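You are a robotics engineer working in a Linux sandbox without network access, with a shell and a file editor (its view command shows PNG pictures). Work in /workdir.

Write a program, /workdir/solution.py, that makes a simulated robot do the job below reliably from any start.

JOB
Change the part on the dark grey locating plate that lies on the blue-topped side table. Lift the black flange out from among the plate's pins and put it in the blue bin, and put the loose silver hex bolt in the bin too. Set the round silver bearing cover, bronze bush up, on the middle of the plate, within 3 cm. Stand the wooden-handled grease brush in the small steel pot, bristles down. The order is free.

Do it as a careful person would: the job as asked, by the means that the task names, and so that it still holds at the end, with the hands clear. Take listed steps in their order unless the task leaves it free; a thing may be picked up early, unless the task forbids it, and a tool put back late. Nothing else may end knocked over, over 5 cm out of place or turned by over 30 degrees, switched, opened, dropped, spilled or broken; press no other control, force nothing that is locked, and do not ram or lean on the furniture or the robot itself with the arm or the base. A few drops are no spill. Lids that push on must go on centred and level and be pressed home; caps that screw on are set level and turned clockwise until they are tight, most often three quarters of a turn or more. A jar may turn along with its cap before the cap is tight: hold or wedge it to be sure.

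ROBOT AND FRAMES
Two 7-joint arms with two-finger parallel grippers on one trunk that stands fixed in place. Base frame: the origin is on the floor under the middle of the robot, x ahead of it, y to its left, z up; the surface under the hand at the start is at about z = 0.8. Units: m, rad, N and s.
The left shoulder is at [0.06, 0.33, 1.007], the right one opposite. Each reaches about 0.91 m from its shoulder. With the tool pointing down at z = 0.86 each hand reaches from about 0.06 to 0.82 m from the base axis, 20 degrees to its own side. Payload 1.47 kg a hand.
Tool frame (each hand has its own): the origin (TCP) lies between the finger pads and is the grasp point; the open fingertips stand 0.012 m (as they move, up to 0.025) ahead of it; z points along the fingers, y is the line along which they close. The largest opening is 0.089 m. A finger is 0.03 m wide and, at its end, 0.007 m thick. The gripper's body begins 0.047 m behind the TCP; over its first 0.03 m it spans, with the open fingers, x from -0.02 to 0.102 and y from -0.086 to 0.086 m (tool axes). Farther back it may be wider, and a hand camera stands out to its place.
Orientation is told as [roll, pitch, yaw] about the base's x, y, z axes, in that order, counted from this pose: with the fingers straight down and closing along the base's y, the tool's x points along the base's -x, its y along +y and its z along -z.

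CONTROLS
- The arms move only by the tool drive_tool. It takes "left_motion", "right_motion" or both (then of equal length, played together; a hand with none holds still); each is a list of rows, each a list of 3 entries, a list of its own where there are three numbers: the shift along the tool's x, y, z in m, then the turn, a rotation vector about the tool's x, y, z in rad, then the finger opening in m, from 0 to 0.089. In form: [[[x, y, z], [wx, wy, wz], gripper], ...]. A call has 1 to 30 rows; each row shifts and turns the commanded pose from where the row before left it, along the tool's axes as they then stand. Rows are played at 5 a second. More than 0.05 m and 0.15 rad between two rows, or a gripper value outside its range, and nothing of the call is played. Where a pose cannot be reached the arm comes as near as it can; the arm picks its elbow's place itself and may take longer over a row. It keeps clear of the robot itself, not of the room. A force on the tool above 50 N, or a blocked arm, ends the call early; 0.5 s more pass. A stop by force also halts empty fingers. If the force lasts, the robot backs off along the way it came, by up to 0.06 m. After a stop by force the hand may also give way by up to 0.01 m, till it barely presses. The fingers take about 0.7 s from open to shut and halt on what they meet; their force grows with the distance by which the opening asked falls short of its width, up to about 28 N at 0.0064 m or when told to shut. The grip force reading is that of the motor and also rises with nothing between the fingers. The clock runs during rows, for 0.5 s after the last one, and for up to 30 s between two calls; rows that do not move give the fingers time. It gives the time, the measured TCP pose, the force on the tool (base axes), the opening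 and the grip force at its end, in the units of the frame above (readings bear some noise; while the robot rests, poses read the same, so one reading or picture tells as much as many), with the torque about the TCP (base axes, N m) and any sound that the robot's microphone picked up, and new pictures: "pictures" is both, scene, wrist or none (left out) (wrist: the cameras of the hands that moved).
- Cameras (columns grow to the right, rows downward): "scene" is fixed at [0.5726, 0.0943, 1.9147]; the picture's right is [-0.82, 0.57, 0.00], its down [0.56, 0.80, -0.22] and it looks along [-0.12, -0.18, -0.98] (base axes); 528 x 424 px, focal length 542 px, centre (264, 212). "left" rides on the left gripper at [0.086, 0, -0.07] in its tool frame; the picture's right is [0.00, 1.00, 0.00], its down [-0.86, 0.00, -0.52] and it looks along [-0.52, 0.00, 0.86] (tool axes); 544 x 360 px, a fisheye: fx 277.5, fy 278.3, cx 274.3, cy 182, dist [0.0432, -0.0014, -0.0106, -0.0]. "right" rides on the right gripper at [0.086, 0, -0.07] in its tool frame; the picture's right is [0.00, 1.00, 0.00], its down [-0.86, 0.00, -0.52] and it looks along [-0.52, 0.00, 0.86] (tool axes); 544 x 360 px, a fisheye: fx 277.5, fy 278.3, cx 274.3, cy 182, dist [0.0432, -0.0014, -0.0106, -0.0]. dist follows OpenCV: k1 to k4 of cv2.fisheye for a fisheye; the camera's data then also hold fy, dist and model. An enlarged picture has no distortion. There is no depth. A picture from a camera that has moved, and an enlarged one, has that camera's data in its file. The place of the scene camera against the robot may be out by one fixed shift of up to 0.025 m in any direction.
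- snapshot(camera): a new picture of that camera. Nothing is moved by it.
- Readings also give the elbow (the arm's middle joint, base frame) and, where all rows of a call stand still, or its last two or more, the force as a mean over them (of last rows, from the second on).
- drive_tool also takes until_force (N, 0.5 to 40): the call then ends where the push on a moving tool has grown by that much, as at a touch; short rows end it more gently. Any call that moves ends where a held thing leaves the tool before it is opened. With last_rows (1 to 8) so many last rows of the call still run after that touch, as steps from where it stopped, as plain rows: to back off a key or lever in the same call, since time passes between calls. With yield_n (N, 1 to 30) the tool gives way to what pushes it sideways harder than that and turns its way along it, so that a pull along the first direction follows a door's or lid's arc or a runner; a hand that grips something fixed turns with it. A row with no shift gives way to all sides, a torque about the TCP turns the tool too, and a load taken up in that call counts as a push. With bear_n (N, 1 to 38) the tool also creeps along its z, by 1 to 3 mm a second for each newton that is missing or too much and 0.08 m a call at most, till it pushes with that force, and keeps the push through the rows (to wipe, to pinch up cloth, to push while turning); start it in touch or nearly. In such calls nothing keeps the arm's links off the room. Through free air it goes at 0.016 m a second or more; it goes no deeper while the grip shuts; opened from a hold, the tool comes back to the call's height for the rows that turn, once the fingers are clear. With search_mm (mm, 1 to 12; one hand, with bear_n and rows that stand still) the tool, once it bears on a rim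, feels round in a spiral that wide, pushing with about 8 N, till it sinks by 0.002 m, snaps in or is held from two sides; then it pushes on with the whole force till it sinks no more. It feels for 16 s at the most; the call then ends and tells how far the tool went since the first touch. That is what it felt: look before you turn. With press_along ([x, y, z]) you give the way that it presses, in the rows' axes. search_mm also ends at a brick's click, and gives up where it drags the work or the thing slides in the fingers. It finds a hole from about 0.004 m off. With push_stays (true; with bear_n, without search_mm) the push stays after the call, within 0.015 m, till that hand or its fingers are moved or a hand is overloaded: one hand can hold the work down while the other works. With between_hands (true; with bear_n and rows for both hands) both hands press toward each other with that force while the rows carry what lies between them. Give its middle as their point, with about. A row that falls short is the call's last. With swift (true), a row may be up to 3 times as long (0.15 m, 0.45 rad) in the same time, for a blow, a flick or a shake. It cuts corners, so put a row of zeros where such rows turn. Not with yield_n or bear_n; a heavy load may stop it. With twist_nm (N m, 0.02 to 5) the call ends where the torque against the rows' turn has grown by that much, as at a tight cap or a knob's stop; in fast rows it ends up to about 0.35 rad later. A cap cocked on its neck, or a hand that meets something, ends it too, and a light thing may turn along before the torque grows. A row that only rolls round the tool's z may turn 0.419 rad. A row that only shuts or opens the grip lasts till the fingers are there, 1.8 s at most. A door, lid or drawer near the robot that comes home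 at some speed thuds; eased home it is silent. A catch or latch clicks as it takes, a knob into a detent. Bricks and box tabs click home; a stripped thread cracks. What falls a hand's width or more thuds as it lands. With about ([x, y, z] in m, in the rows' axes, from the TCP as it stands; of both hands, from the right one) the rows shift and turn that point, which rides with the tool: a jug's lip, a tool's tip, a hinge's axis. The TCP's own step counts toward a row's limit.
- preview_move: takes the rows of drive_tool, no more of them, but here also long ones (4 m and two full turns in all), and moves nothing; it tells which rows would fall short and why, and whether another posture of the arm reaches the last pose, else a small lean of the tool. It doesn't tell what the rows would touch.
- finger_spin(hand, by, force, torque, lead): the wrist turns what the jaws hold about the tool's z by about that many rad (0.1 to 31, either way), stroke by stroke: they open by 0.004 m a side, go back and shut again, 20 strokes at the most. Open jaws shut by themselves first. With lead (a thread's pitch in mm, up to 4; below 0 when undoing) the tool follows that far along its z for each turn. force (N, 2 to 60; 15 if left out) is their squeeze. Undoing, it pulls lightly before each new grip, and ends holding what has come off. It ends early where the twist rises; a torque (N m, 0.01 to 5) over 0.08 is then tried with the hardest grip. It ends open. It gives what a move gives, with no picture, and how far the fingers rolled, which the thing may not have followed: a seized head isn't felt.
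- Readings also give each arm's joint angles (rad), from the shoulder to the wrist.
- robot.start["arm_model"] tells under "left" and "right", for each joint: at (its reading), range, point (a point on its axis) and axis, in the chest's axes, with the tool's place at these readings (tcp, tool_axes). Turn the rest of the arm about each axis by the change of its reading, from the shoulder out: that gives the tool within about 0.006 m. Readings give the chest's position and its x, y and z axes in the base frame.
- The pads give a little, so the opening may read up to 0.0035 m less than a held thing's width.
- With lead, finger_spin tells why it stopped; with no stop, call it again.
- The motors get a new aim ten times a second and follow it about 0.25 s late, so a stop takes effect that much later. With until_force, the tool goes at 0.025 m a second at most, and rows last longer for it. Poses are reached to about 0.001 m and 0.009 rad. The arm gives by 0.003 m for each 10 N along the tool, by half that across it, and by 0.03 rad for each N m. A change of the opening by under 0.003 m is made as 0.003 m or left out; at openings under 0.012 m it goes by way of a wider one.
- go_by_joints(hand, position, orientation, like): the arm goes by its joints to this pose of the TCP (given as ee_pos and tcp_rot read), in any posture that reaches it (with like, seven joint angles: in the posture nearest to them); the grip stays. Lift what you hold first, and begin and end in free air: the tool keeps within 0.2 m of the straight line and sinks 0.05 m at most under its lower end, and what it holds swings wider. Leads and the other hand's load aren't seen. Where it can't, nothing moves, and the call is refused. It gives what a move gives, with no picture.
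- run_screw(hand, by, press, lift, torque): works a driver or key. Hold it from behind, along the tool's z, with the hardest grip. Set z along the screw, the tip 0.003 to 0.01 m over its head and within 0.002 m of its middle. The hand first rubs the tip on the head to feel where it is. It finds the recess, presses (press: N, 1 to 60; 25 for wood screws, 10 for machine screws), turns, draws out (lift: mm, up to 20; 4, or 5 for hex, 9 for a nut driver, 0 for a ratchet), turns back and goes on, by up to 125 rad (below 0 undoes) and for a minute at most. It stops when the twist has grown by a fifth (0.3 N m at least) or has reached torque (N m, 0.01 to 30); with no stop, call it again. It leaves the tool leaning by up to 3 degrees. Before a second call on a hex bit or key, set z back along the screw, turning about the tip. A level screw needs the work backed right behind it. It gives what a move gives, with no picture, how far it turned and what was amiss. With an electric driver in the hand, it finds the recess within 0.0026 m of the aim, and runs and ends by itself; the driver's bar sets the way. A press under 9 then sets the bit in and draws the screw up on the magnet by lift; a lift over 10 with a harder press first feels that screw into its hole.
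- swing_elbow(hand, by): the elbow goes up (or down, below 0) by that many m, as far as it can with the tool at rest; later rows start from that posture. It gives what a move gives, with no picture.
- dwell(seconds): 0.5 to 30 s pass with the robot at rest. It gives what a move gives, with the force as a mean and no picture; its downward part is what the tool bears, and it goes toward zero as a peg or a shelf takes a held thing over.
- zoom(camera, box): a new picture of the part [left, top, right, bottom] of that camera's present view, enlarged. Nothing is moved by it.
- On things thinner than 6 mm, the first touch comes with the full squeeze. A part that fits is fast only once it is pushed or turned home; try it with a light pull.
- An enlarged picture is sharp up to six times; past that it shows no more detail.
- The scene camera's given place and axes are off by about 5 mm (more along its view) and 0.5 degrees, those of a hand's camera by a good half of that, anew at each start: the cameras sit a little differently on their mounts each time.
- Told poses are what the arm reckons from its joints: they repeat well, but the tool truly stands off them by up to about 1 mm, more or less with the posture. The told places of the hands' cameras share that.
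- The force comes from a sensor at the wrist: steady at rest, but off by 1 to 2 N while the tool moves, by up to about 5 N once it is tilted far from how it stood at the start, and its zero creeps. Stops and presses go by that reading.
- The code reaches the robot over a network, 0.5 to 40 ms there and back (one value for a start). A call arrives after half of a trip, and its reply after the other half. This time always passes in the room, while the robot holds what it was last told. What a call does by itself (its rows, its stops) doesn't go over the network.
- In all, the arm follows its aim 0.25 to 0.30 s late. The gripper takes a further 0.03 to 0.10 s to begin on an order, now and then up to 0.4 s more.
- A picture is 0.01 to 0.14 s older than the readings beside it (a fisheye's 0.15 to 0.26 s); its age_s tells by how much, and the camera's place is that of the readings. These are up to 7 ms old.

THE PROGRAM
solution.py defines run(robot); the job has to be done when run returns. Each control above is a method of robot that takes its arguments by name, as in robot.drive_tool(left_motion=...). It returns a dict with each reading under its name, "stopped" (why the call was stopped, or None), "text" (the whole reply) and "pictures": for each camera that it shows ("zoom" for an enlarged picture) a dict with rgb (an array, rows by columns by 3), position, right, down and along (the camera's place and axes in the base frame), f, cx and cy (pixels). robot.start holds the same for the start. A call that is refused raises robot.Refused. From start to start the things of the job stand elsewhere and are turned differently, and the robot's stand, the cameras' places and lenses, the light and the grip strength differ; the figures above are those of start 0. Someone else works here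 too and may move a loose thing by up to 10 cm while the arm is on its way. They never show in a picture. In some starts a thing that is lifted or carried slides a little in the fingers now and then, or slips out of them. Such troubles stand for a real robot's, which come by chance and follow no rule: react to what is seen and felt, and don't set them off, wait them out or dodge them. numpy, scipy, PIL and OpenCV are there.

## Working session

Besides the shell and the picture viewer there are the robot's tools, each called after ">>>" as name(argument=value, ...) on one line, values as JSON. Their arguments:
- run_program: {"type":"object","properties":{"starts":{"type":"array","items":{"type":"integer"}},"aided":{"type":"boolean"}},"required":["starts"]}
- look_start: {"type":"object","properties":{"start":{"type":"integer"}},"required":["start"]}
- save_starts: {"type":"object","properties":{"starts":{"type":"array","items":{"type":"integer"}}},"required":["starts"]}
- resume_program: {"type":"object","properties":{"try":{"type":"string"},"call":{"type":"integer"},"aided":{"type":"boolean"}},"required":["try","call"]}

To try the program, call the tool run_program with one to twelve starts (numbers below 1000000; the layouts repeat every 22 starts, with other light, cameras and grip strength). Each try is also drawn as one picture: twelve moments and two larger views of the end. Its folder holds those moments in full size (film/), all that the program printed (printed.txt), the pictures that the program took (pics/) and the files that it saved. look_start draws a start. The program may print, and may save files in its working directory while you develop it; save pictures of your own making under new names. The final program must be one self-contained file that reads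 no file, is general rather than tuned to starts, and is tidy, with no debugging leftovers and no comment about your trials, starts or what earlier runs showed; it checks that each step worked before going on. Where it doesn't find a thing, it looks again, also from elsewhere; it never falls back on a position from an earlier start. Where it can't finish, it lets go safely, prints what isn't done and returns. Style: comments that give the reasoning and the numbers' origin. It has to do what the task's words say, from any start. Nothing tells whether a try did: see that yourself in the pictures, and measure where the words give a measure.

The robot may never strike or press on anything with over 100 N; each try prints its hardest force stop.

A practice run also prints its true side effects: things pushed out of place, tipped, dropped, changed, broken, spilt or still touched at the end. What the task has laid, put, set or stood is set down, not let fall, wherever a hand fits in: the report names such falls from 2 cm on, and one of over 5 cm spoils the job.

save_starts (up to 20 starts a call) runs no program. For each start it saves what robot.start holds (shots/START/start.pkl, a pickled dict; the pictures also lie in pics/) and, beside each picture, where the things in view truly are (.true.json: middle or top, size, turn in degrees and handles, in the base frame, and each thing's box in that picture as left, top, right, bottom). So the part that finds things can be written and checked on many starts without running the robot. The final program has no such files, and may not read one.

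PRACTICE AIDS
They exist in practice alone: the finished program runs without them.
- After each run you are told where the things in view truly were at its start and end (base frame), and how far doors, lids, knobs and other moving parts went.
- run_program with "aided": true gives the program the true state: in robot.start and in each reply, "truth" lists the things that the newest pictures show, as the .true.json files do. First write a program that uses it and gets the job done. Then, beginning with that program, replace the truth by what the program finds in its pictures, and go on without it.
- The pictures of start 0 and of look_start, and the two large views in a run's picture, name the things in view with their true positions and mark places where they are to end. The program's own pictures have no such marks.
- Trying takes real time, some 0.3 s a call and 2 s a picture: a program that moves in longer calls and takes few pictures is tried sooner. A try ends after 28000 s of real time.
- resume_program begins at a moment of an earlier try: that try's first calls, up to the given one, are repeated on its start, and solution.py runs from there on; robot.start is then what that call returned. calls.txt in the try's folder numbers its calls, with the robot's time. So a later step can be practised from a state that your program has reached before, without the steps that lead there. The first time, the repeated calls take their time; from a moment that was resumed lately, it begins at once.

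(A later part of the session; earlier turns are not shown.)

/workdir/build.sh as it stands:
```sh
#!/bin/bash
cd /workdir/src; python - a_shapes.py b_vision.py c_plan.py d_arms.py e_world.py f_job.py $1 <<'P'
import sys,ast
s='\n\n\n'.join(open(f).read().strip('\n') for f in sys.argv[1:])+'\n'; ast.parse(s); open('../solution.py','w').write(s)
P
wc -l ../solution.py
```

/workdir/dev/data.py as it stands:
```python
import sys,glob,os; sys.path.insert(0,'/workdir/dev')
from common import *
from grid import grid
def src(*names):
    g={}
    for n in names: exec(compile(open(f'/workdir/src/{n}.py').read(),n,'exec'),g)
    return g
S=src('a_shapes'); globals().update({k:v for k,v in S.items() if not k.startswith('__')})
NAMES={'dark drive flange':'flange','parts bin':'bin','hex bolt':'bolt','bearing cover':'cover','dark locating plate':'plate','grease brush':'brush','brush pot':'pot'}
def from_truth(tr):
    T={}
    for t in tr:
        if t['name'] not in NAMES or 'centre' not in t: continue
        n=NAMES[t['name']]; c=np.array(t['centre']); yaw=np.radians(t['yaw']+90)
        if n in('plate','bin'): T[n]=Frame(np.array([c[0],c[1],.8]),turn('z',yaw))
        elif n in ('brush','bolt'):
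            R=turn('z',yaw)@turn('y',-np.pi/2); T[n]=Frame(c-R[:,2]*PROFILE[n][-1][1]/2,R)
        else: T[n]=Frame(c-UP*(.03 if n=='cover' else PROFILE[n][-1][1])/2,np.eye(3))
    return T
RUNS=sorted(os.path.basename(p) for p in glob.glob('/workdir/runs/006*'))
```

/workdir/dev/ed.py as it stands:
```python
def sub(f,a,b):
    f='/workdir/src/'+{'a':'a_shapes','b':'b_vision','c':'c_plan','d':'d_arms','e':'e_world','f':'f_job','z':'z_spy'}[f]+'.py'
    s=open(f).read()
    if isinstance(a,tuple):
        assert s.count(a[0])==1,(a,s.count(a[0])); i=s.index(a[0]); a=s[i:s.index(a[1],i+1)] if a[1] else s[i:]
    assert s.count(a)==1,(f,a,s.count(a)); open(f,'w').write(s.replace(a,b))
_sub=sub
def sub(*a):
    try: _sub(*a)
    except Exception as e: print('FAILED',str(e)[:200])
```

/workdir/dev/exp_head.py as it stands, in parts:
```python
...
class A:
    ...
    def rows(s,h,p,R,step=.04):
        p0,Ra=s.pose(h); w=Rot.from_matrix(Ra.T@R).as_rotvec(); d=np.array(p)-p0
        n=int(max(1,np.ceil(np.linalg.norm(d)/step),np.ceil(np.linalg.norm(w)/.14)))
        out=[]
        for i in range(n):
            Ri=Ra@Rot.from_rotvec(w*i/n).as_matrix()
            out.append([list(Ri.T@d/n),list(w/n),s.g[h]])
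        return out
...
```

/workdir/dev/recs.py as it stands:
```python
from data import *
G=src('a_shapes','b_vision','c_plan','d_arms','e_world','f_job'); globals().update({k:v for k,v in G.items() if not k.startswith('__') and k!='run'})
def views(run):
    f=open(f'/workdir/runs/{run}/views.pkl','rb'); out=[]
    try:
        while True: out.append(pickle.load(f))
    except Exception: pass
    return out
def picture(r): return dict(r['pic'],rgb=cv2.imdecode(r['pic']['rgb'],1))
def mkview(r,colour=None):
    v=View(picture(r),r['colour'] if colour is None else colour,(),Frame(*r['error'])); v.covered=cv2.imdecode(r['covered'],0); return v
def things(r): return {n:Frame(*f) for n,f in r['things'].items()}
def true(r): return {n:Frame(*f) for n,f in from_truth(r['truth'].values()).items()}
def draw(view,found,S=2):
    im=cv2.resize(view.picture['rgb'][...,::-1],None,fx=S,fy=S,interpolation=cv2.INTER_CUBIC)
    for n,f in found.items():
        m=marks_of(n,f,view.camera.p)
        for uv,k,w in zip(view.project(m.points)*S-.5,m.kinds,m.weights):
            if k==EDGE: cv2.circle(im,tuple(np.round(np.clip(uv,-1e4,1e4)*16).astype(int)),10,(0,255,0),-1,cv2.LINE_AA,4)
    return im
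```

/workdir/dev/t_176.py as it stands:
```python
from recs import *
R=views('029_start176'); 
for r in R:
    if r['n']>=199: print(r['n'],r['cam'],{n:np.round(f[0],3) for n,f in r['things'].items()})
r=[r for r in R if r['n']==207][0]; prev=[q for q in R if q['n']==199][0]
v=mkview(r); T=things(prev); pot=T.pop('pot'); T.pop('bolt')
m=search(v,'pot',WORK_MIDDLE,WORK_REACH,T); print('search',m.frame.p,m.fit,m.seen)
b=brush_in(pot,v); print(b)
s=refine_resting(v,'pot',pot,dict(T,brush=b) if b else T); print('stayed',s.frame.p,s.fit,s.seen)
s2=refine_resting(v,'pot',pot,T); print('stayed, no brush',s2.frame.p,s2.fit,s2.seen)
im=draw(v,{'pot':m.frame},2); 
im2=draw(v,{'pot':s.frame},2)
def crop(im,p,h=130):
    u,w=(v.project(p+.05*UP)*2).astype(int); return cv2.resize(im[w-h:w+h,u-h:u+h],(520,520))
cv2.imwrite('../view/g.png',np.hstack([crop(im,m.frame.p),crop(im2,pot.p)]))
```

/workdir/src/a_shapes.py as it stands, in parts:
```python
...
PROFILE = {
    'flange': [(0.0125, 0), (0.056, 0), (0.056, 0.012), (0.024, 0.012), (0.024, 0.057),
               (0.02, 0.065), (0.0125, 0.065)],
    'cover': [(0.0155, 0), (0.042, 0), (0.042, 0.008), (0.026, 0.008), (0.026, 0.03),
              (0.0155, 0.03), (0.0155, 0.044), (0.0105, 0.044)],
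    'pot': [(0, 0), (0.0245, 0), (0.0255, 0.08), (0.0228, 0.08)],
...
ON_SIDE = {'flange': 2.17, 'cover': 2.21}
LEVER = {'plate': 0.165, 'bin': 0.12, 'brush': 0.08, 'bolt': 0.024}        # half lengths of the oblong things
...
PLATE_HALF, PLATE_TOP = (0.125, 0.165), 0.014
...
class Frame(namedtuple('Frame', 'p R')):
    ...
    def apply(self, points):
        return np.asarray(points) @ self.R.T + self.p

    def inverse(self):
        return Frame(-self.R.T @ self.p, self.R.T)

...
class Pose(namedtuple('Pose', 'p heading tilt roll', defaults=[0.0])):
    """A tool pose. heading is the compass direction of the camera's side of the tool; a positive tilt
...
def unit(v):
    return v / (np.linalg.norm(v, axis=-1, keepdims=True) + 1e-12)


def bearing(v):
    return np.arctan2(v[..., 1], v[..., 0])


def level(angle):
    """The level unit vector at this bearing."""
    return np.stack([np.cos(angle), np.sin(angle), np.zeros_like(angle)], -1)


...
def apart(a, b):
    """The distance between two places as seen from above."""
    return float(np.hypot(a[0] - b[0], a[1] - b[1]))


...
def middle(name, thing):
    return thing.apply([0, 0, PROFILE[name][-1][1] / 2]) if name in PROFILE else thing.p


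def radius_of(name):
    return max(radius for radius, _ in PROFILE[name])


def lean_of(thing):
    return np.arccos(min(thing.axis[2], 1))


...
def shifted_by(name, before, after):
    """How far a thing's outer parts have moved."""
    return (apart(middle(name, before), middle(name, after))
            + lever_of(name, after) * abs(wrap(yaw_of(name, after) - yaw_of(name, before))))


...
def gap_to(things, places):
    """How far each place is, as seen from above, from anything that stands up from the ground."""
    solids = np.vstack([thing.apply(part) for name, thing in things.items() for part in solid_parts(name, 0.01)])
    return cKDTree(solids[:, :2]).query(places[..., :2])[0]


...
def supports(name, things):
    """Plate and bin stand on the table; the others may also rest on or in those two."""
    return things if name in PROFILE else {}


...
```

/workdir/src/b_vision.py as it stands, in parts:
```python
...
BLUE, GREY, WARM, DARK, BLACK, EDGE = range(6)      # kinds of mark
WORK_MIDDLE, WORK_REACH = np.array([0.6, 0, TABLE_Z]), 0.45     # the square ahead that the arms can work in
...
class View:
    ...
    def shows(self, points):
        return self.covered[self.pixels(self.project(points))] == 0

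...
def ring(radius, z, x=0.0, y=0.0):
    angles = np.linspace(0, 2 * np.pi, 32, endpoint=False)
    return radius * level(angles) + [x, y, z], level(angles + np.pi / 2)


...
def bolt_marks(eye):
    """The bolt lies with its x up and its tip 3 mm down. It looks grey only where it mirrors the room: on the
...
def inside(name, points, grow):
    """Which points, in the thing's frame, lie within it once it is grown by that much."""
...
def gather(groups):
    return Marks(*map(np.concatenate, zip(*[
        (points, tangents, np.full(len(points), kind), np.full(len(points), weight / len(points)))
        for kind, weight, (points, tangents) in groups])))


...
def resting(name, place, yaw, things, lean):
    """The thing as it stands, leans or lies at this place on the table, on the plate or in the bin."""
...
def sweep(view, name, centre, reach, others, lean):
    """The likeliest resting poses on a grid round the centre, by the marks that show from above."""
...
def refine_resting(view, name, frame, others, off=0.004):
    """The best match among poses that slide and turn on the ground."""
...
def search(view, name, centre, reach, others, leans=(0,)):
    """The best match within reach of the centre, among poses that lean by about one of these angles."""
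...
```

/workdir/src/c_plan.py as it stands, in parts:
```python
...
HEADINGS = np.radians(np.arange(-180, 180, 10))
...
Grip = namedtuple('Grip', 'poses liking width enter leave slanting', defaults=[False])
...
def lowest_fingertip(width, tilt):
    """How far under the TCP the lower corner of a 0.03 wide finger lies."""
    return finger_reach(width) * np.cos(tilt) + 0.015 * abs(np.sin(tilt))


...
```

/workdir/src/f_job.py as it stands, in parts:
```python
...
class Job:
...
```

View /workdir/view/g.png

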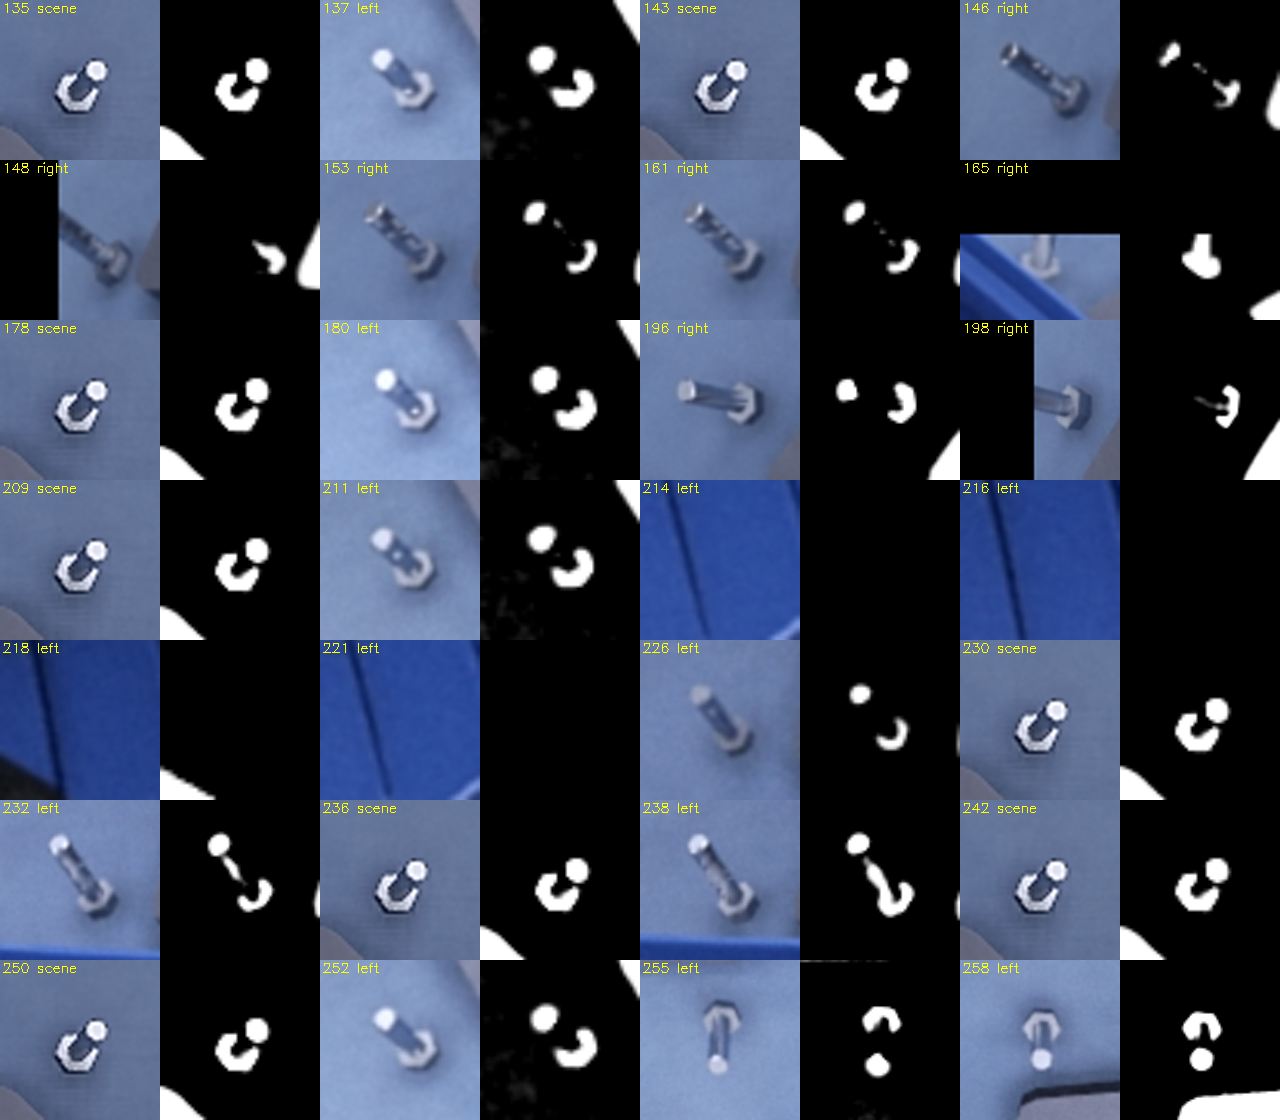

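```bash
cd /workdir && cp -r src src_v29 && cd dev && python - <<'E'
from ed import sub
sub('a',("def toppled(name, thing):","def shifted_by("),'''def upright(thing):
    """Whether a thing leans by no more than closing fingers would set right."""
    return lean_of(thing) < 0.45


def toppled(name, thing):
    return name in ON_SIDE and not upright(thing)


def yaw_of(name, thing):
    """Which way a thing points; 0 for one that is round from above."""
    if name not in PROFILE:
        return bearing(thing.R[:, 0])
    return 0.0 if upright(thing) else bearing(thing.axis)


def lever_of(name, thing):
    """How far a thing's outline moves for each rad that it turns on the ground."""
    return 0 if name in PROFILE and upright(thing) else LEVER.get(name) or radius_of(name)


''')
sub('a',"LYING = {'brush': 0.012, 'bolt': 0.008}     # these lie on their side, with the axis this high\n",
"""LYING = {'brush': 0.012, 'bolt': 0.008}     # these lie on their side, with the axis this high
LEANS = {'brush': [np.pi / 2], 'bolt': [np.pi / 2, 0]}      # a bolt that slips out may also land on its head
""")
sub('b',"""    if name == 'bolt':
        return bolt_marks(eye)
    if name == 'flange':   ""","""    if name == 'flange':   """)
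sub('b',"""    profile = PROFILE[name]
    if name == 'pot':
""","""    profile = PROFILE[name]
    if name == 'bolt':                      # on its head: the two faces that look up show grey
        return [(EDGE, 2, ring(0.005, 0.048)), (EDGE, 2, ring(0.0084, 0.008)), (EDGE, 1, ring(0.005, 0.008)),
                (GREY, 2, ring(0.003, 0.048)), (GREY, 2, ring(0.0068, 0.008)),
                (GREY, -2, ring(0.009, 0.048)), (GREY, -3, ring(0.013, 0.008))]
    if name == 'pot':
""")
sub('b',"def bolt_marks(eye):","def lying_bolt_marks(eye):")
sub('b',"""    marks = gather((side_marks if from_side else mark_groups)(name, eye))
""","""    lying_bolt = name == 'bolt' and not upright(thing)
    marks = gather(lying_bolt_marks(eye) if lying_bolt else (side_marks if from_side else mark_groups)(name, eye))
""")
sub('b',"    if name != 'bolt':                      # whose marks all face the eye","    if not lying_bolt:                      # whose marks all face the eye")
sub('b',("def search(view, name, centre, reach, others, leans=(0,)):","    if not matches:"),'''def search(view, name, centre, reach, others, more_leans=()):
    """The best match within reach of the centre, among poses that lean in the usual way or by one of these angles."""
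    ends = (0, np.pi) if name in ('bin', 'bolt') else (0,)          # from above, their two ends look much alike
    frames = [resting(name, place, yaw + end, supports(name, others), lean)
              for lean in [*LEANS.get(name, [0]), *more_leans]
              for place, yaw in sweep(view, name, centre, reach, others, lean)[:8] for end in ends]
    # The flange's hub looks much like the pot, but no thing can be within another.
    matches = [refine_resting(view, name, frame, others) for frame in frames
               if not any(inside(other, thing.inverse().apply(middle(name, frame)), 0)
                          for other, thing in supports(name, others).items() if other in ON_SIDE)]
''')
sub('e',"""            leans = [0, lean_of(match.frame)] if toppled(name, match.frame) else [0]
""","""            leans = [lean_of(match.frame)] if toppled(name, match.frame) else []
""")
sub('f',"toppled(name, now) != toppled(name, before)","upright(now) != upright(before)")
sub('c',"""    else:
        shank = thing.apply([0, 0, 0.029])
""","""    elif upright(thing):
        # A bolt that stands is taken by its shank, with the fingertips 6 mm over its head.
        for tilt in np.radians([-20, -10, 0, 15, 30]):
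            places = thing.apply([0, 0, 0.014 + lowest_fingertip(0.01, tilt)]) - 0.01 * np.sin(tilt) * level(HEADINGS)
            yield Grip(Pose(places, HEADINGS, tilt), -0.008 * abs(tilt), 0.01, 0.038, 0.021)
    else:
        shank = thing.apply([0, 0, 0.029])
""")
E
grep -n "upright" ../src/*.py | grep -v '#' 
```

```text
../src/a_shapes.py:176:def upright(thing):
../src/a_shapes.py:182:    return name in ON_SIDE and not upright(thing)
../src/a_shapes.py:189:    return 0.0 if upright(thing) else bearing(thing.axis)
../src/a_shapes.py:194:    return 0 if name in PROFILE and upright(thing) else LEVER.get(name) or radius_of(name)
../src/b_vision.py:275:    lying_bolt = name == 'bolt' and not upright(thing)
../src/c_plan.py:186:    elif upright(thing):
../src/c_plan.py:274:    tilt, roll, upright = grip.poses.tilt, 0.0, np.arctan2(in_hand.axis[0], -in_hand.axis[2])
../src/c_plan.py:276:        tilt = upright if into_pot else tilt
../src/c_plan.py:281:        tilt = np.clip(upright, -0.85, 1.0)
../src/c_plan.py:285:        tilt = np.clip(upright, tilt - 0.2, tilt + 0.2)
../src/f_job.py:181:            if shifted_by(name, last, now) > allowed or upright(now) != upright(before):
```

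```bash
cd /workdir && sed -i -E 's/\bupright\(/is_upright(/g' src/[a-f]_*.py && cd dev && python - <<'E'
from ed import sub
sub('b',("    ends = (0, np.pi) if name in ('bin', 'bolt')","    if not matches:"),'''    matches = []
    for lean in [*LEANS.get(name, [0]), *more_leans]:
        two_ended = name == 'bin' or (name == 'bolt' and lean)      # from above, their two ends look much alike
        for (place, yaw), end in product(sweep(view, name, centre, reach, others, lean)[:8],
                                         (0, np.pi) if two_ended else (0,)):
            frame = resting(name, place, yaw + end, supports(name, others), lean)
            # The flange's hub looks much like the pot, but no round thing can be within another.
            if not any(inside(other, thing.inverse().apply(middle(name, frame)), 0)
                       for other, thing in supports(name, others).items() if other in PROFILE):
                matches.append(refine_resting(view, name, frame, others))
''')
E
cat > t_sb2.py <<'E'
# standing vs lying bolt model in recorded views
from recs import *
import glob,os,time
def both(v,centre,reach,T):
    out=[]
    for leans in ([np.pi/2],[0]):
        G['LEANS']['bolt']=leans; out.append(search(v,'bolt',centre,reach,T))
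    G['LEANS']['bolt']=[np.pi/2,0]; return out
if __name__=='__main__':
  run=sys.argv[1]
  for r in views(run):
    if r['n']<int(sys.argv[2]) or 'bolt' not in r['truth']: continue
    v=mkview(r); c=np.array(r['truth']['bolt']['centre']); T=things(r); T.pop('bolt',0)
    if not v.shows(c): continue
    t0=time.time(); a,b=both(v,*( (WORK_MIDDLE,WORK_REACH) if r['cam']=='scene' else (c,.14)),T)
    f=lambda m:'fit %.2f seen %.2f err %3.0f'%(m.fit,m.seen,1000*apart(middle('bolt',m.frame),c)) if m.frame else 'none'
    s=refine_resting(v,'bolt',resting('bolt',c,0,T,0),T)
    print(r['n'],r['cam'],'el %.0f'%np.degrees(np.arcsin(unit(v.camera.p-c)[2])),'| lying',f(a),'| standing',f(b),'| tracked',f(s),'%.1fs'%(time.time()-t0),flush=True)
E
python t_sb2.py 029_start42 130
```

```text
135 scene el 70 | lying fit 0.58 seen 0.89 err 484 | standing fit 0.78 seen 1.00 err   2 | tracked fit 0.78 seen 1.00 err   2 1.4s
137 left el 61 | lying fit 0.49 seen 0.85 err  65 | standing fit 0.72 seen 1.00 err   2 | tracked fit 0.72 seen 1.00 err   2 0.5s
143 scene el 70 | lying fit 0.55 seen 0.97 err 483 | standing fit 0.78 seen 1.00 err   2 | tracked fit 0.78 seen 1.00 err   2 1.3s
146 right el 35 | lying fit 0.41 seen 1.00 err  83 | standing fit 0.42 seen 0.97 err   3 | tracked fit 0.42 seen 0.97 err   3 0.5s
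148 right el 26 | lying fit 0.61 seen 0.94 err   6 | standing fit 0.29 seen 0.81 err  97 | tracked fit 0.38 seen 0.49 err   4 0.5s
153 right el 41 | lying fit 0.43 seen 1.00 err  78 | standing fit 0.52 seen 0.98 err   1 | tracked fit 0.52 seen 0.98 err   1 0.6s
161 right el 41 | lying fit 0.61 seen 0.46 err  42 | standing fit 0.54 seen 0.98 err   2 | tracked fit 0.54 seen 0.98 err   2 0.5s
165 right el 42 | lying fit 0.38 seen 1.00 err 130 | standing fit 0.58 seen 0.20 err   2 | tracked fit 0.53 seen 0.13 err   2 0.4s
178 scene el 70 | lying fit 0.57 seen 0.89 err 484 | standing fit 0.78 seen 1.00 err   2 | tracked fit 0.78 seen 1.00 err   2 1.2s
180 left el 61 | lying fit 0.50 seen 0.89 err  66 | standing fit 0.72 seen 1.00 err   2 | tracked fit 0.72 seen 1.00 err   2 0.4s
196 right el 50 | lying fit 0.42 seen 1.00 err  11 | standing fit 0.68 seen 1.00 err   1 | tracked fit 0.68 seen 1.00 err   1 0.5s
198 right el 35 | lying fit 0.57 seen 0.49 err  42 | standing fit 0.65 seen 0.49 err   1 | tracked fit 0.64 seen 0.49 err   1 0.5s
209 scene el 70 | lying fit 0.57 seen 0.88 err 484 | standing fit 0.78 seen 1.00 err   2 | tracked fit 0.78 seen 1.00 err   2 1.3s
211 left el 61 | lying fit 0.50 seen 0.88 err  66 | standing fit 0.71 seen 1.00 err   3 | tracked fit 0.71 seen 1.00 err   3 0.4s
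214 left el 18 | lying fit 0.32 seen 0.91 err 190 | standing fit 0.25 seen 0.59 err 179 | tracked fit 0.00 seen 0.00 err   0 0.4s
216 left el 10 | lying fit 0.35 seen 0.65 err  96 | standing fit 0.17 seen 0.55 err 110 | tracked fit 0.00 seen 0.00 err   0 0.4s
218 left el 4 | lying fit 0.45 seen 0.21 err 168 | standing fit 0.28 seen 0.20 err 187 | tracked fit 0.00 seen 0.00 err   0 0.4s
221 left el 18 | lying fit 0.31 seen 0.92 err 194 | standing fit 0.25 seen 0.85 err 138 | tracked fit 0.00 seen 0.00 err   0 0.4s
226 left el 54 | lying fit 0.42 seen 1.00 err  72 | standing fit 0.61 seen 0.98 err   3 | tracked fit 0.61 seen 0.98 err   3 0.4s
230 scene el 70 | lying fit 0.55 seen 0.96 err 484 | standing fit 0.78 seen 1.00 err   2 | tracked fit 0.78 seen 1.00 err   2 1.2s
232 left el 42 | lying fit 0.51 seen 1.00 err  23 | standing fit 0.67 seen 0.98 err   3 | tracked fit 0.67 seen 0.97 err   3 0.5s
236 scene el 70 | lying fit 0.59 seen 0.88 err 484 | standing fit 0.78 seen 1.00 err   2 | tracked fit 0.78 seen 1.00 err   2 1.2s
238 left el 40 | lying fit 0.54 seen 0.90 err  10 | standing fit 0.71 seen 0.98 err   3 | tracked fit 0.71 seen 0.97 err   3 0.5s
242 scene el 70 | lying fit 0.57 seen 0.90 err 484 | standing fit 0.78 seen 1.00 err   2 | tracked fit 0.78 seen 1.00 err   2 1.1s
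250 scene el 70 | lying fit 0.58 seen 0.89 err 484 | standing fit 0.78 seen 1.00 err   2 | tracked fit 0.78 seen 1.00 err   2 1.2s
252 left el 60 | lying fit 0.51 seen 0.88 err  66 | standing fit 0.71 seen 1.00 err   3 | tracked fit 0.71 seen 1.00 err   3 0.4s
255 left el 58 | lying fit 0.50 seen 0.98 err  10 | standing fit 0.70 seen 1.00 err   1 | tracked fit 0.70 seen 1.00 err   1 0.5s
258 left el 68 | lying fit 0.45 seen 1.00 err  37 | standing fit 0.79 seen 1.00 err   1 | tracked fit 0.79 seen 1.00 err   1 0.5s
262 scene el 70 | lying fit 0.57 seen 0.89 err 484 | standing fit 0.77 seen 1.00 err   2 | tracked fit 0.77 seen 1.00 err   2 1.3s
264 left el 51 | lying fit 0.39 seen 0.87 err  10 | standing fit 0.69 seen 1.00 err   0 | tracked fit 0.68 seen 1.00 err   0 0.6s
268 scene el 70 | lying fit 0.58 seen 0.89 err 484 | standing fit 0.48 seen 0.59 err   2 | tracked fit 0.47 seen 0.63 err   2 1.3s
270 left el 34 | lying fit 0.50 seen 0.87 err   8 | standing fit 0.74 seen 0.49 err   1 | tracked fit 0.74 seen 0.49 err   1 0.6s
283 scene el 70 | lying fit 0.57 seen 0.90 err 482 | standing fit 0.77 seen 1.00 err   3 | tracked fit 0.77 seen 1.00 err   3 1.2s
285 left el 61 | lying fit 0.48 seen 0.93 err  66 | standing fit 0.71 seen 1.00 err   3 | tracked fit 0.72 seen 1.00 err   3 0.4s
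288 left el 56 | lying fit 0.43 seen 0.94 err 139 | standing fit 0.76 seen 1.00 err   2 | tracked fit 0.76 seen 1.00 err   2 0.5s
292 scene el 70 | lying fit 0.57 seen 0.89 err 482 | standing fit 0.77 seen 1.00 err   3 | tracked fit 0.77 seen 1.00 err   3 1.3s
294 left el 37 | lying fit 0.50 seen 0.70 err  11 | standing fit 0.66 seen 0.49 err   2 | tracked fit 0.65 seen 0.49 err   2 0.4s
298 scene el 70 | lying fit 0.54 seen 0.92 err 170 | standing fit 0.77 seen 1.00 err   3 | tracked fit 0.77 seen 1.00 err   3 1.4s
306 scene el 70 | lying fit 0.58 seen 0.90 err 482 | standing fit 0.77 seen 1.00 err   3 | tracked fit 0.78 seen 1.00 err   3 1.2s
308 left el 61 | lying fit 0.51 seen 0.87 err  66 | standing fit 0.70 seen 1.00 err   3 | tracked fit 0.70 seen 1.00 err   3 0.4s
314 scene el 70 | lying fit 0.57 seen 0.90 err 482 | standing fit 0.77 seen 1.00 err   3 | tracked fit 0.78 seen 1.00 err   3 1.2s
316 left el 60 | lying fit 0.52 seen 0.86 err  66 | standing fit 0.71 seen 1.00 err   3 | tracked fit 0.71 seen 1.00 err   3 0.4s
322 scene el 70 | lying fit 0.57 seen 0.90 err 483 | standing fit 0.77 seen 1.00 err   3 | tracked fit 0.77 seen 1.00 err   3 1.2s
324 left el 61 | lying fit 0.48 seen 0.85 err  67 | standing fit 0.73 seen 1.00 err   4 | tracked fit 0.73 seen 1.00 err   4 0.4s
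328 left el 82 | lying fit 0.41 seen 1.00 err  62 | standing fit 0.72 seen 1.00 err   2 | tracked fit 0.72 seen 1.00 err   2 0.5s
334 right el 58 | lying fit 0.42 seen 1.00 err 129 | standing fit 0.66 seen 1.00 err   4 | tracked fit 0.67 seen 1.00 err   4 0.5s
```

```bash
cd /workdir/dev && cat > t_sb3.py <<'E'
from t_sb2 import *
for d in sorted(sum([glob.glob(f'/workdir/runs/{p}_*') for p in sys.argv[1:]],[])):
    run=os.path.basename(d); rows=[]
    if not os.path.exists(d+'/views.pkl'): continue
    last=None
    for r in views(run):
        if 'bolt' not in r['truth'] or r['load'] or r['truth']['bolt']['tilt']<45 or r['n']<15: continue
        c=np.array(r['truth']['bolt']['centre']); T=true(r); T.pop('bolt',0)
        if r['cam']=='scene':
            if last is not None and apart(last,c)<.003: continue
            last=c
        elif apart(r['readings'][r['cam']+'_ee_pos'],c)>.06: continue
        v=mkview(r)
        if not v.shows(c): continue
        a,b=both(v,*( (WORK_MIDDLE,WORK_REACH) if r['cam']=='scene' else (c,.14)),T)
        if not a.frame or not b.frame: continue
        rows.append((round(a.fit*a.seen**.5-b.fit*b.seen**.5,2),r['n'],r['cam'][0],round(a.fit,2),round(b.fit,2),round(1000*apart(middle('bolt',b.frame),c))))
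    print(run,len(rows),[tuple(map(lambda x:x if isinstance(x,str) else float(x),q)) for q in sorted(rows)[:2]],'max standing',max([q[4] for q in rows],default=0),flush=True)
E
(python t_sb3.py 021 029 > ../view/o1.txt &  python t_sb3.py 019 020 017 > ../view/o2.txt; wait); cat ../view/o1.txt ../view/o2.txt
```

```text
021_start144 5 [(0.38, 146.0, 's', 0.87, 0.49, 18.0), (0.43, 114.0, 'l', 0.82, 0.38, 12.0)] max standing 0.49
021_start145 5 [(0.36, 18.0, 's', 0.8, 0.44, 27.0), (0.37, 85.0, 'l', 0.85, 0.48, 4.0)] max standing 0.48
021_start146 5 [(0.3, 18.0, 's', 0.78, 0.48, 22.0), (0.3, 91.0, 's', 0.72, 0.43, 21.0)] max standing 0.5
021_start147 5 [(0.33, 74.0, 'l', 0.78, 0.45, 11.0), (0.35, 104.0, 's', 0.83, 0.48, 20.0)] max standing 0.48
021_start148 5 [(0.23, 18.0, 's', 0.66, 0.43, 21.0), (0.29, 83.0, 'r', 0.78, 0.49, 19.0)] max standing 0.49
021_start149 5 [(0.29, 124.0, 's', 0.79, 0.5, 18.0), (0.35, 18.0, 's', 0.77, 0.56, 145.0)] max standing 0.56
021_start150 5 [(0.34, 18.0, 's', 0.8, 0.46, 24.0), (0.39, 115.0, 's', 0.78, 0.4, 25.0)] max standing 0.46
021_start151 5 [(0.35, 140.0, 's', 0.8, 0.45, 10.0), (0.4, 18.0, 's', 0.79, 0.39, 17.0)] max standing 0.45
021_start152 9 [(0.27, 148.0, 's', 0.76, 0.49, 6.0), (0.33, 120.0, 'l', 0.82, 0.49, 25.0)] max standing 0.49
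021_start153 5 [(0.26, 115.0, 's', 0.76, 0.54, 23.0), (0.42, 85.0, 'l', 0.82, 0.4, 9.0)] max standing 0.54
021_start154 9 [(0.26, 128.0, 's', 0.71, 0.45, 9.0), (0.38, 82.0, 'l', 0.75, 0.51, 185.0)] max standing 0.53
021_start159 5 [(0.22, 18.0, 's', 0.82, 0.61, 18.0), (0.27, 88.0, 's', 0.79, 0.53, 19.0)] max standing 0.61
029_start110 9 [(0.28, 18.0, 's', 0.67, 0.39, 17.0), (0.38, 107.0, 's', 0.83, 0.44, 18.0)] max standing 0.56
029_start121 5 [(0.4, 130.0, 's', 0.7, 0.42, 135.0), (0.41, 100.0, 'l', 0.85, 0.44, 8.0)] max standing 0.44
029_start128 5 [(0.43, 85.0, 'l', 0.84, 0.42, 11.0), (0.45, 18.0, 's', 0.75, 0.41, 158.0)] max standing 0.42
029_start129 9 [(0.28, 149.0, 's', 0.62, 0.5, 389.0), (0.32, 18.0, 's', 0.75, 0.43, 18.0)] max standing 0.5
029_start131 9 [(0.33, 117.0, 's', 0.81, 0.47, 6.0), (0.33, 120.0, 'l', 0.78, 0.46, 9.0)] max standing 0.47
029_start151 5 [(0.35, 117.0, 's', 0.8, 0.45, 11.0), (0.4, 18.0, 's', 0.79, 0.39, 17.0)] max standing 0.45
029_start154 5 [(0.23, 111.0, 's', 0.69, 0.46, 11.0), (0.39, 83.0, 'l', 0.69, 0.3, 144.0)] max standing 0.53
029_start157 5 [(0.35, 135.0, 's', 0.79, 0.44, 17.0), (0.42, 18.0, 's', 0.8, 0.38, 14.0)] max standing 0.44
029_start159 5 [(0.23, 18.0, 's', 0.83, 0.61, 18.0), (0.31, 88.0, 's', 0.81, 0.51, 20.0)] max standing 0.61
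029_start176 18 [(0.1, 209.0, 'l', 0.54, 0.43, 21.0), (0.34, 18.0, 's', 0.77, 0.43, 34.0)] max standing 0.48
029_start42 8 [(0.26, 125.0, 'l', 0.7, 0.34, 64.0), (0.37, 123.0, 'l', 0.84, 0.46, 7.0)] max standing 0.5
029_start70 9 [(0.27, 18.0, 's', 0.69, 0.42, 15.0), (0.37, 103.0, 's', 0.72, 0.49, 200.0)] max standing 0.49
017_start120 14 [(0.16, 37.0, 'r', 0.42, 0.33, 75.0), (0.16, 89.0, 'r', 0.54, 0.46, 29.0)] max standing 0.49
019_start126 5 [(0.33, 85.0, 's', 0.77, 0.45, 16.0), (0.4, 21.0, 's', 0.81, 0.41, 20.0)] max standing 0.45
020_start137 1 [(0.27, 21.0, 's', 0.57, 0.37, 271.0)] max standing 0.37
```

```bash
cd /workdir && ./build.sh z_spy.py && python dev/lint.py; cd dev && python t_176.py | tail -4; sed -n 126,130p ../runs/029_start42/calls.txt
```

```text
1777 ../solution.py
unused local _rec ok
long [(1700, 167), (1712, 152), (1726, 145), (1729, 134), (1738, 146), (1742, 137), (1743, 148), (1745, 188), (1747, 138), (1754, 239), (1755, 206), (1763, 200)]
blank runs [] trailing 0
       [0., 1., 0.],
       [0., 0., 1.]]))
stayed [ 0.29205447 -0.08629406  0.8       ] 0.5445280655939141 0.7951388880972223
stayed, no brush [ 0.29213913 -0.08627639  0.8       ] 0.4941790124840675 0.93749999928125
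126 225.6 s drive_tool
127 227.5 s drive_tool
128 228.6 s drive_tool
129 229.6 s drive_tool
130 234.8 s drive_tool
```

>>> resume_program(try="029_start42", call=128, aided=true)

```text
start 42: the program ran to its end; ended at 430 s after 117 calls; force stops 0; side effects: none; picture: runs/030_start42/film.png
truly, at the start (base frame, m): dark drive flange middle [0.78, -0.05, 0.846], turned -90.0 degrees; parts bin middle [0.459, 0.104, 0.862], turned -90.0 degrees; hex bolt middle [0.376, -0.007, 0.807], turned -90.0 degrees; bearing cover middle [0.53, -0.207, 0.815], turned -12.0 degrees; dark locating plate middle [0.78, -0.05, 0.846], turned -90.0 degrees; grease brush middle [0.36, -0.155, 0.811], turned -90.0 degrees; brush pot top [0.535, -0.048, 0.804], turned 85.0 degrees; bronze bush of cover one middle [0.53, -0.207, 0.834], slid to 0.0 (shut 0.0, open 0.014); brush pot middle [0.535, -0.048, 0.84], turned 85.0 degrees
truly, at the end (base frame, m): dark drive flange middle [0.489, 0.101, 0.836], turned -106.0 degrees; parts bin middle [0.459, 0.104, 0.862], turned -90.0 degrees; hex bolt middle [0.375, 0.104, 0.828], turned 160.0 degrees; bearing cover middle [0.782, -0.051, 0.829], turned -11.0 degrees; dark locating plate middle [0.78, -0.05, 0.846], turned -90.0 degrees; grease brush middle [0.536, -0.047, 0.886], turned 141.0 degrees; brush pot top [0.535, -0.048, 0.804], turned 85.0 degrees
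truly, parts that move: bronze bush of cover one slides from 0 (shut) to 14 (open) mm: 0 at the start, 0 to 0 on the way, 0 at the end
```

```bash
cd /workdir && cat runs/030_start42/printed.txt; tail -n +2 runs/030_start42/log.txt | grep -v preview | cut -c1-200 | head -40; cd dev; python t_176.py | grep search
```

```text
 15 254.4 survey pla 33!! bin 31!! fla 30!! cov 32!! pot 32!! bru 31!! bol 31!! missing [] []
 23 273.2 survey pla 3 bin 3 fla 2 cov 3 pot 3 bru 2 bol 2 missing [] []
 24 273.2 PLAN bolt  left room 20 h-110 t0 r0 [0.676 0.153 0.839] -> left room 10 h0 t0 r0 [0.377 0.103 0.842]
 26 285.0 look left bolt pla 2 bin 3 fla 3 cov 3 pot 3 bru 2 bol 1
 28 289.3 look left bolt pla 2 bin 3 fla 3 cov 3 pot 3 bru 2 bol 0
 30 293.1 look left bolt pla 2 bin 3 fla 3 cov 3 pot 3 bru 2 bol 0
 33 297.7 look left None pla 3 bin 3 fla 2 cov 3 pot 3 bru 2 *bol 0 [ 0.    -0.     0.015] 0.0099
 34 297.7   put False left room 10 h0 t0 r0 [0.377 0.103 0.842]
 37 302.6 look left bin pla 3 bin 1 fla 1 cov 3 pot 3 bru 2 *bol 0 [ 0.    -0.     0.015] 0.0099
 39 309.2   follow bin None (360, 544, 3)
 43 309.2 look left bin pla 3 bin 1 fla 1 cov 3 pot 3 bru 2 *bol 1 [ 0.    -0.     0.015] 0.0099
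 44 312.8 stop stopped in row 10 (left hand): the force on the tool changed by as much as was asked; the  [([0.3741, 0.1039, 0.8435], [0.2, -0.1, 0.3], 0.0099)]
 45 312.8   follow bin None (360, 544, 3)
 49 312.8 look left bin pla 3 bin 1 fla 1 cov 3 pot 3 bru 2 *bol 0 [ 0.    -0.     0.015] 0.0099
 51 317.5 DONE bolt
 58 324.8 survey pla 3 bin 1 fla 1 cov 2 pot 3 bru 2 bol 1 missing [] []
 59 324.8 PLAN cover  right room 20 h10 t35 r0 [ 0.532 -0.208  0.838] -> right room 14 h50 t35 r0 [ 0.783 -0.051  0.852]
 61 334.7 look right cover pla 0 bin 1 fla 1 cov 1 pot 1 bru 2 bol 1
 63 338.9 look right cover pla 0 bin 1 fla 1 cov 0 pot 0 bru 2 bol 1
 65 342.5 look right cover pla 0 bin 1 fla 1 cov 1 pot 0 bru 2 bol 1
 68 347.7 look right None pla 1 bin 1 fla 1 pot 1 bru 2 bol 1 *cov 0 [-0.008 -0.     0.011] 0.0512
 69 347.7   put False right room 10 h10 t35 r0 [ 0.781 -0.051  0.85 ]
 72 351.4 look right plate pla 2 bin 1 fla 1 pot 1 bru 2 bol 1 *cov 0 [-0.008 -0.001  0.012] 0.0512
 74 357.3 look right plate pla 2 bin 1 fla 1 pot 1 bru 2 bol 1 *cov 1 [-0.008 -0.001  0.011] 0.0512
 75 360.7 stop stopped in row 11 (right hand): the force on the tool changed by as much as was asked; the [([0.782, -0.0514, 0.8531], [0.1, -0.5, -1.9], 0.0512)]
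 76 360.7 look right plate pla 2 bin 1 fla 1 pot 1 bru 2 bol 1 *cov 0 [-0.008 -0.001  0.012] 0.0512
 78 364.9 DONE cover
 85 373.3 survey pla 2 bin 1 fla 1 cov 3 pot 1 bru 2 bol 1 missing [] []
 86 373.3 PLAN brush  left room 20 h358 t40 r0 [ 0.313 -0.155  0.83 ] -> left room 20 h-140 t-50 r0 [ 0.522 -0.06   0.934]
 89 386.4 look left brush pla 2 bin 1 fla 1 cov 3 pot 1 bru 1 bol 1
 91 391.3 look left brush pla 2 bin 1 fla 1 cov 3 pot 1 bru 2 bol 1
 93 395.1 look left brush pla 2 bin 1 fla 1 cov 3 pot 1 bru 1 bol 1
 96 400.6 look left None pla 2 bin 1 fla 3 cov 3 pot 1 bol 2 *bru 1 [ 0.024 -0.     0.045] 0.0191
 97 400.6   put False left room 20 h-140 t-51 r0 [ 0.521 -0.061  0.933]
100 407.3   follow pot None (360, 544, 3)
104 407.3 look left pot pla 2 bin 1 fla 3 cov 1 pot 1 bol 2 *bru 1 [0.022 0.001 0.046] 0.0188
106 413.8 look left pot pla 2 bin 1 fla 3 cov 1 pot 1 bol 2 *bru 1 [0.022 0.001 0.046] 0.0188
107 417.0 stop stopped in row 11 (left hand): the force on the tool changed by as much as was asked; the  [([0.5194, -0.0627, 0.9335], [0.9, -0.1, 0.8], 0.0188)]
108 417.0 look left pot pla 2 bin 1 fla 3 cov 1 pot 1 bol 2 *bru 1 [0.022 0.001 0.046] 0.0188
110 421.3 DONE brush
search [ 0.29214122 -0.08631824  0.8       ] 0.4922942673976884 0.93749999928125
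```

```bash
cd /workdir && cat > src/z_plate.py <<'E'
# ---- DEV ONLY: lay the bolt on the plate first
_gs=goal_spots; _FIRST=[True]
def goal_spots(name,things,pot_home):
    if name=='bolt' and _FIRST[0]:
        g=np.mgrid[-.1:.101:.02,-.14:.141:.02].reshape(2,-1).T
        s=things['plate'].apply(np.c_[g,np.full(len(g),PLATE_TOP)]); k=(gap_to(things,s)>.04)&(np.hypot(*g.T)>.06)
        s=s[k]; s=s[np.argsort(np.hypot(s[:,0]-.3,s[:,1]))[:20]]
        return s,np.zeros(len(s))
    return _gs(name,things,pot_home)
_tr=Job.transfer
def _tr2(j,name):
    _tr(j,name)
    if name=='bolt' and 'bolt' not in j.staged: _FIRST[0]=False
Job.transfer=_tr2
_und=Job.undone
Job.undone=lambda j:[n for n in _und(j) if n=='bolt']
E
./build.sh "z_spy.py z_plate.py"
```

```text
1795 ../solution.py
```

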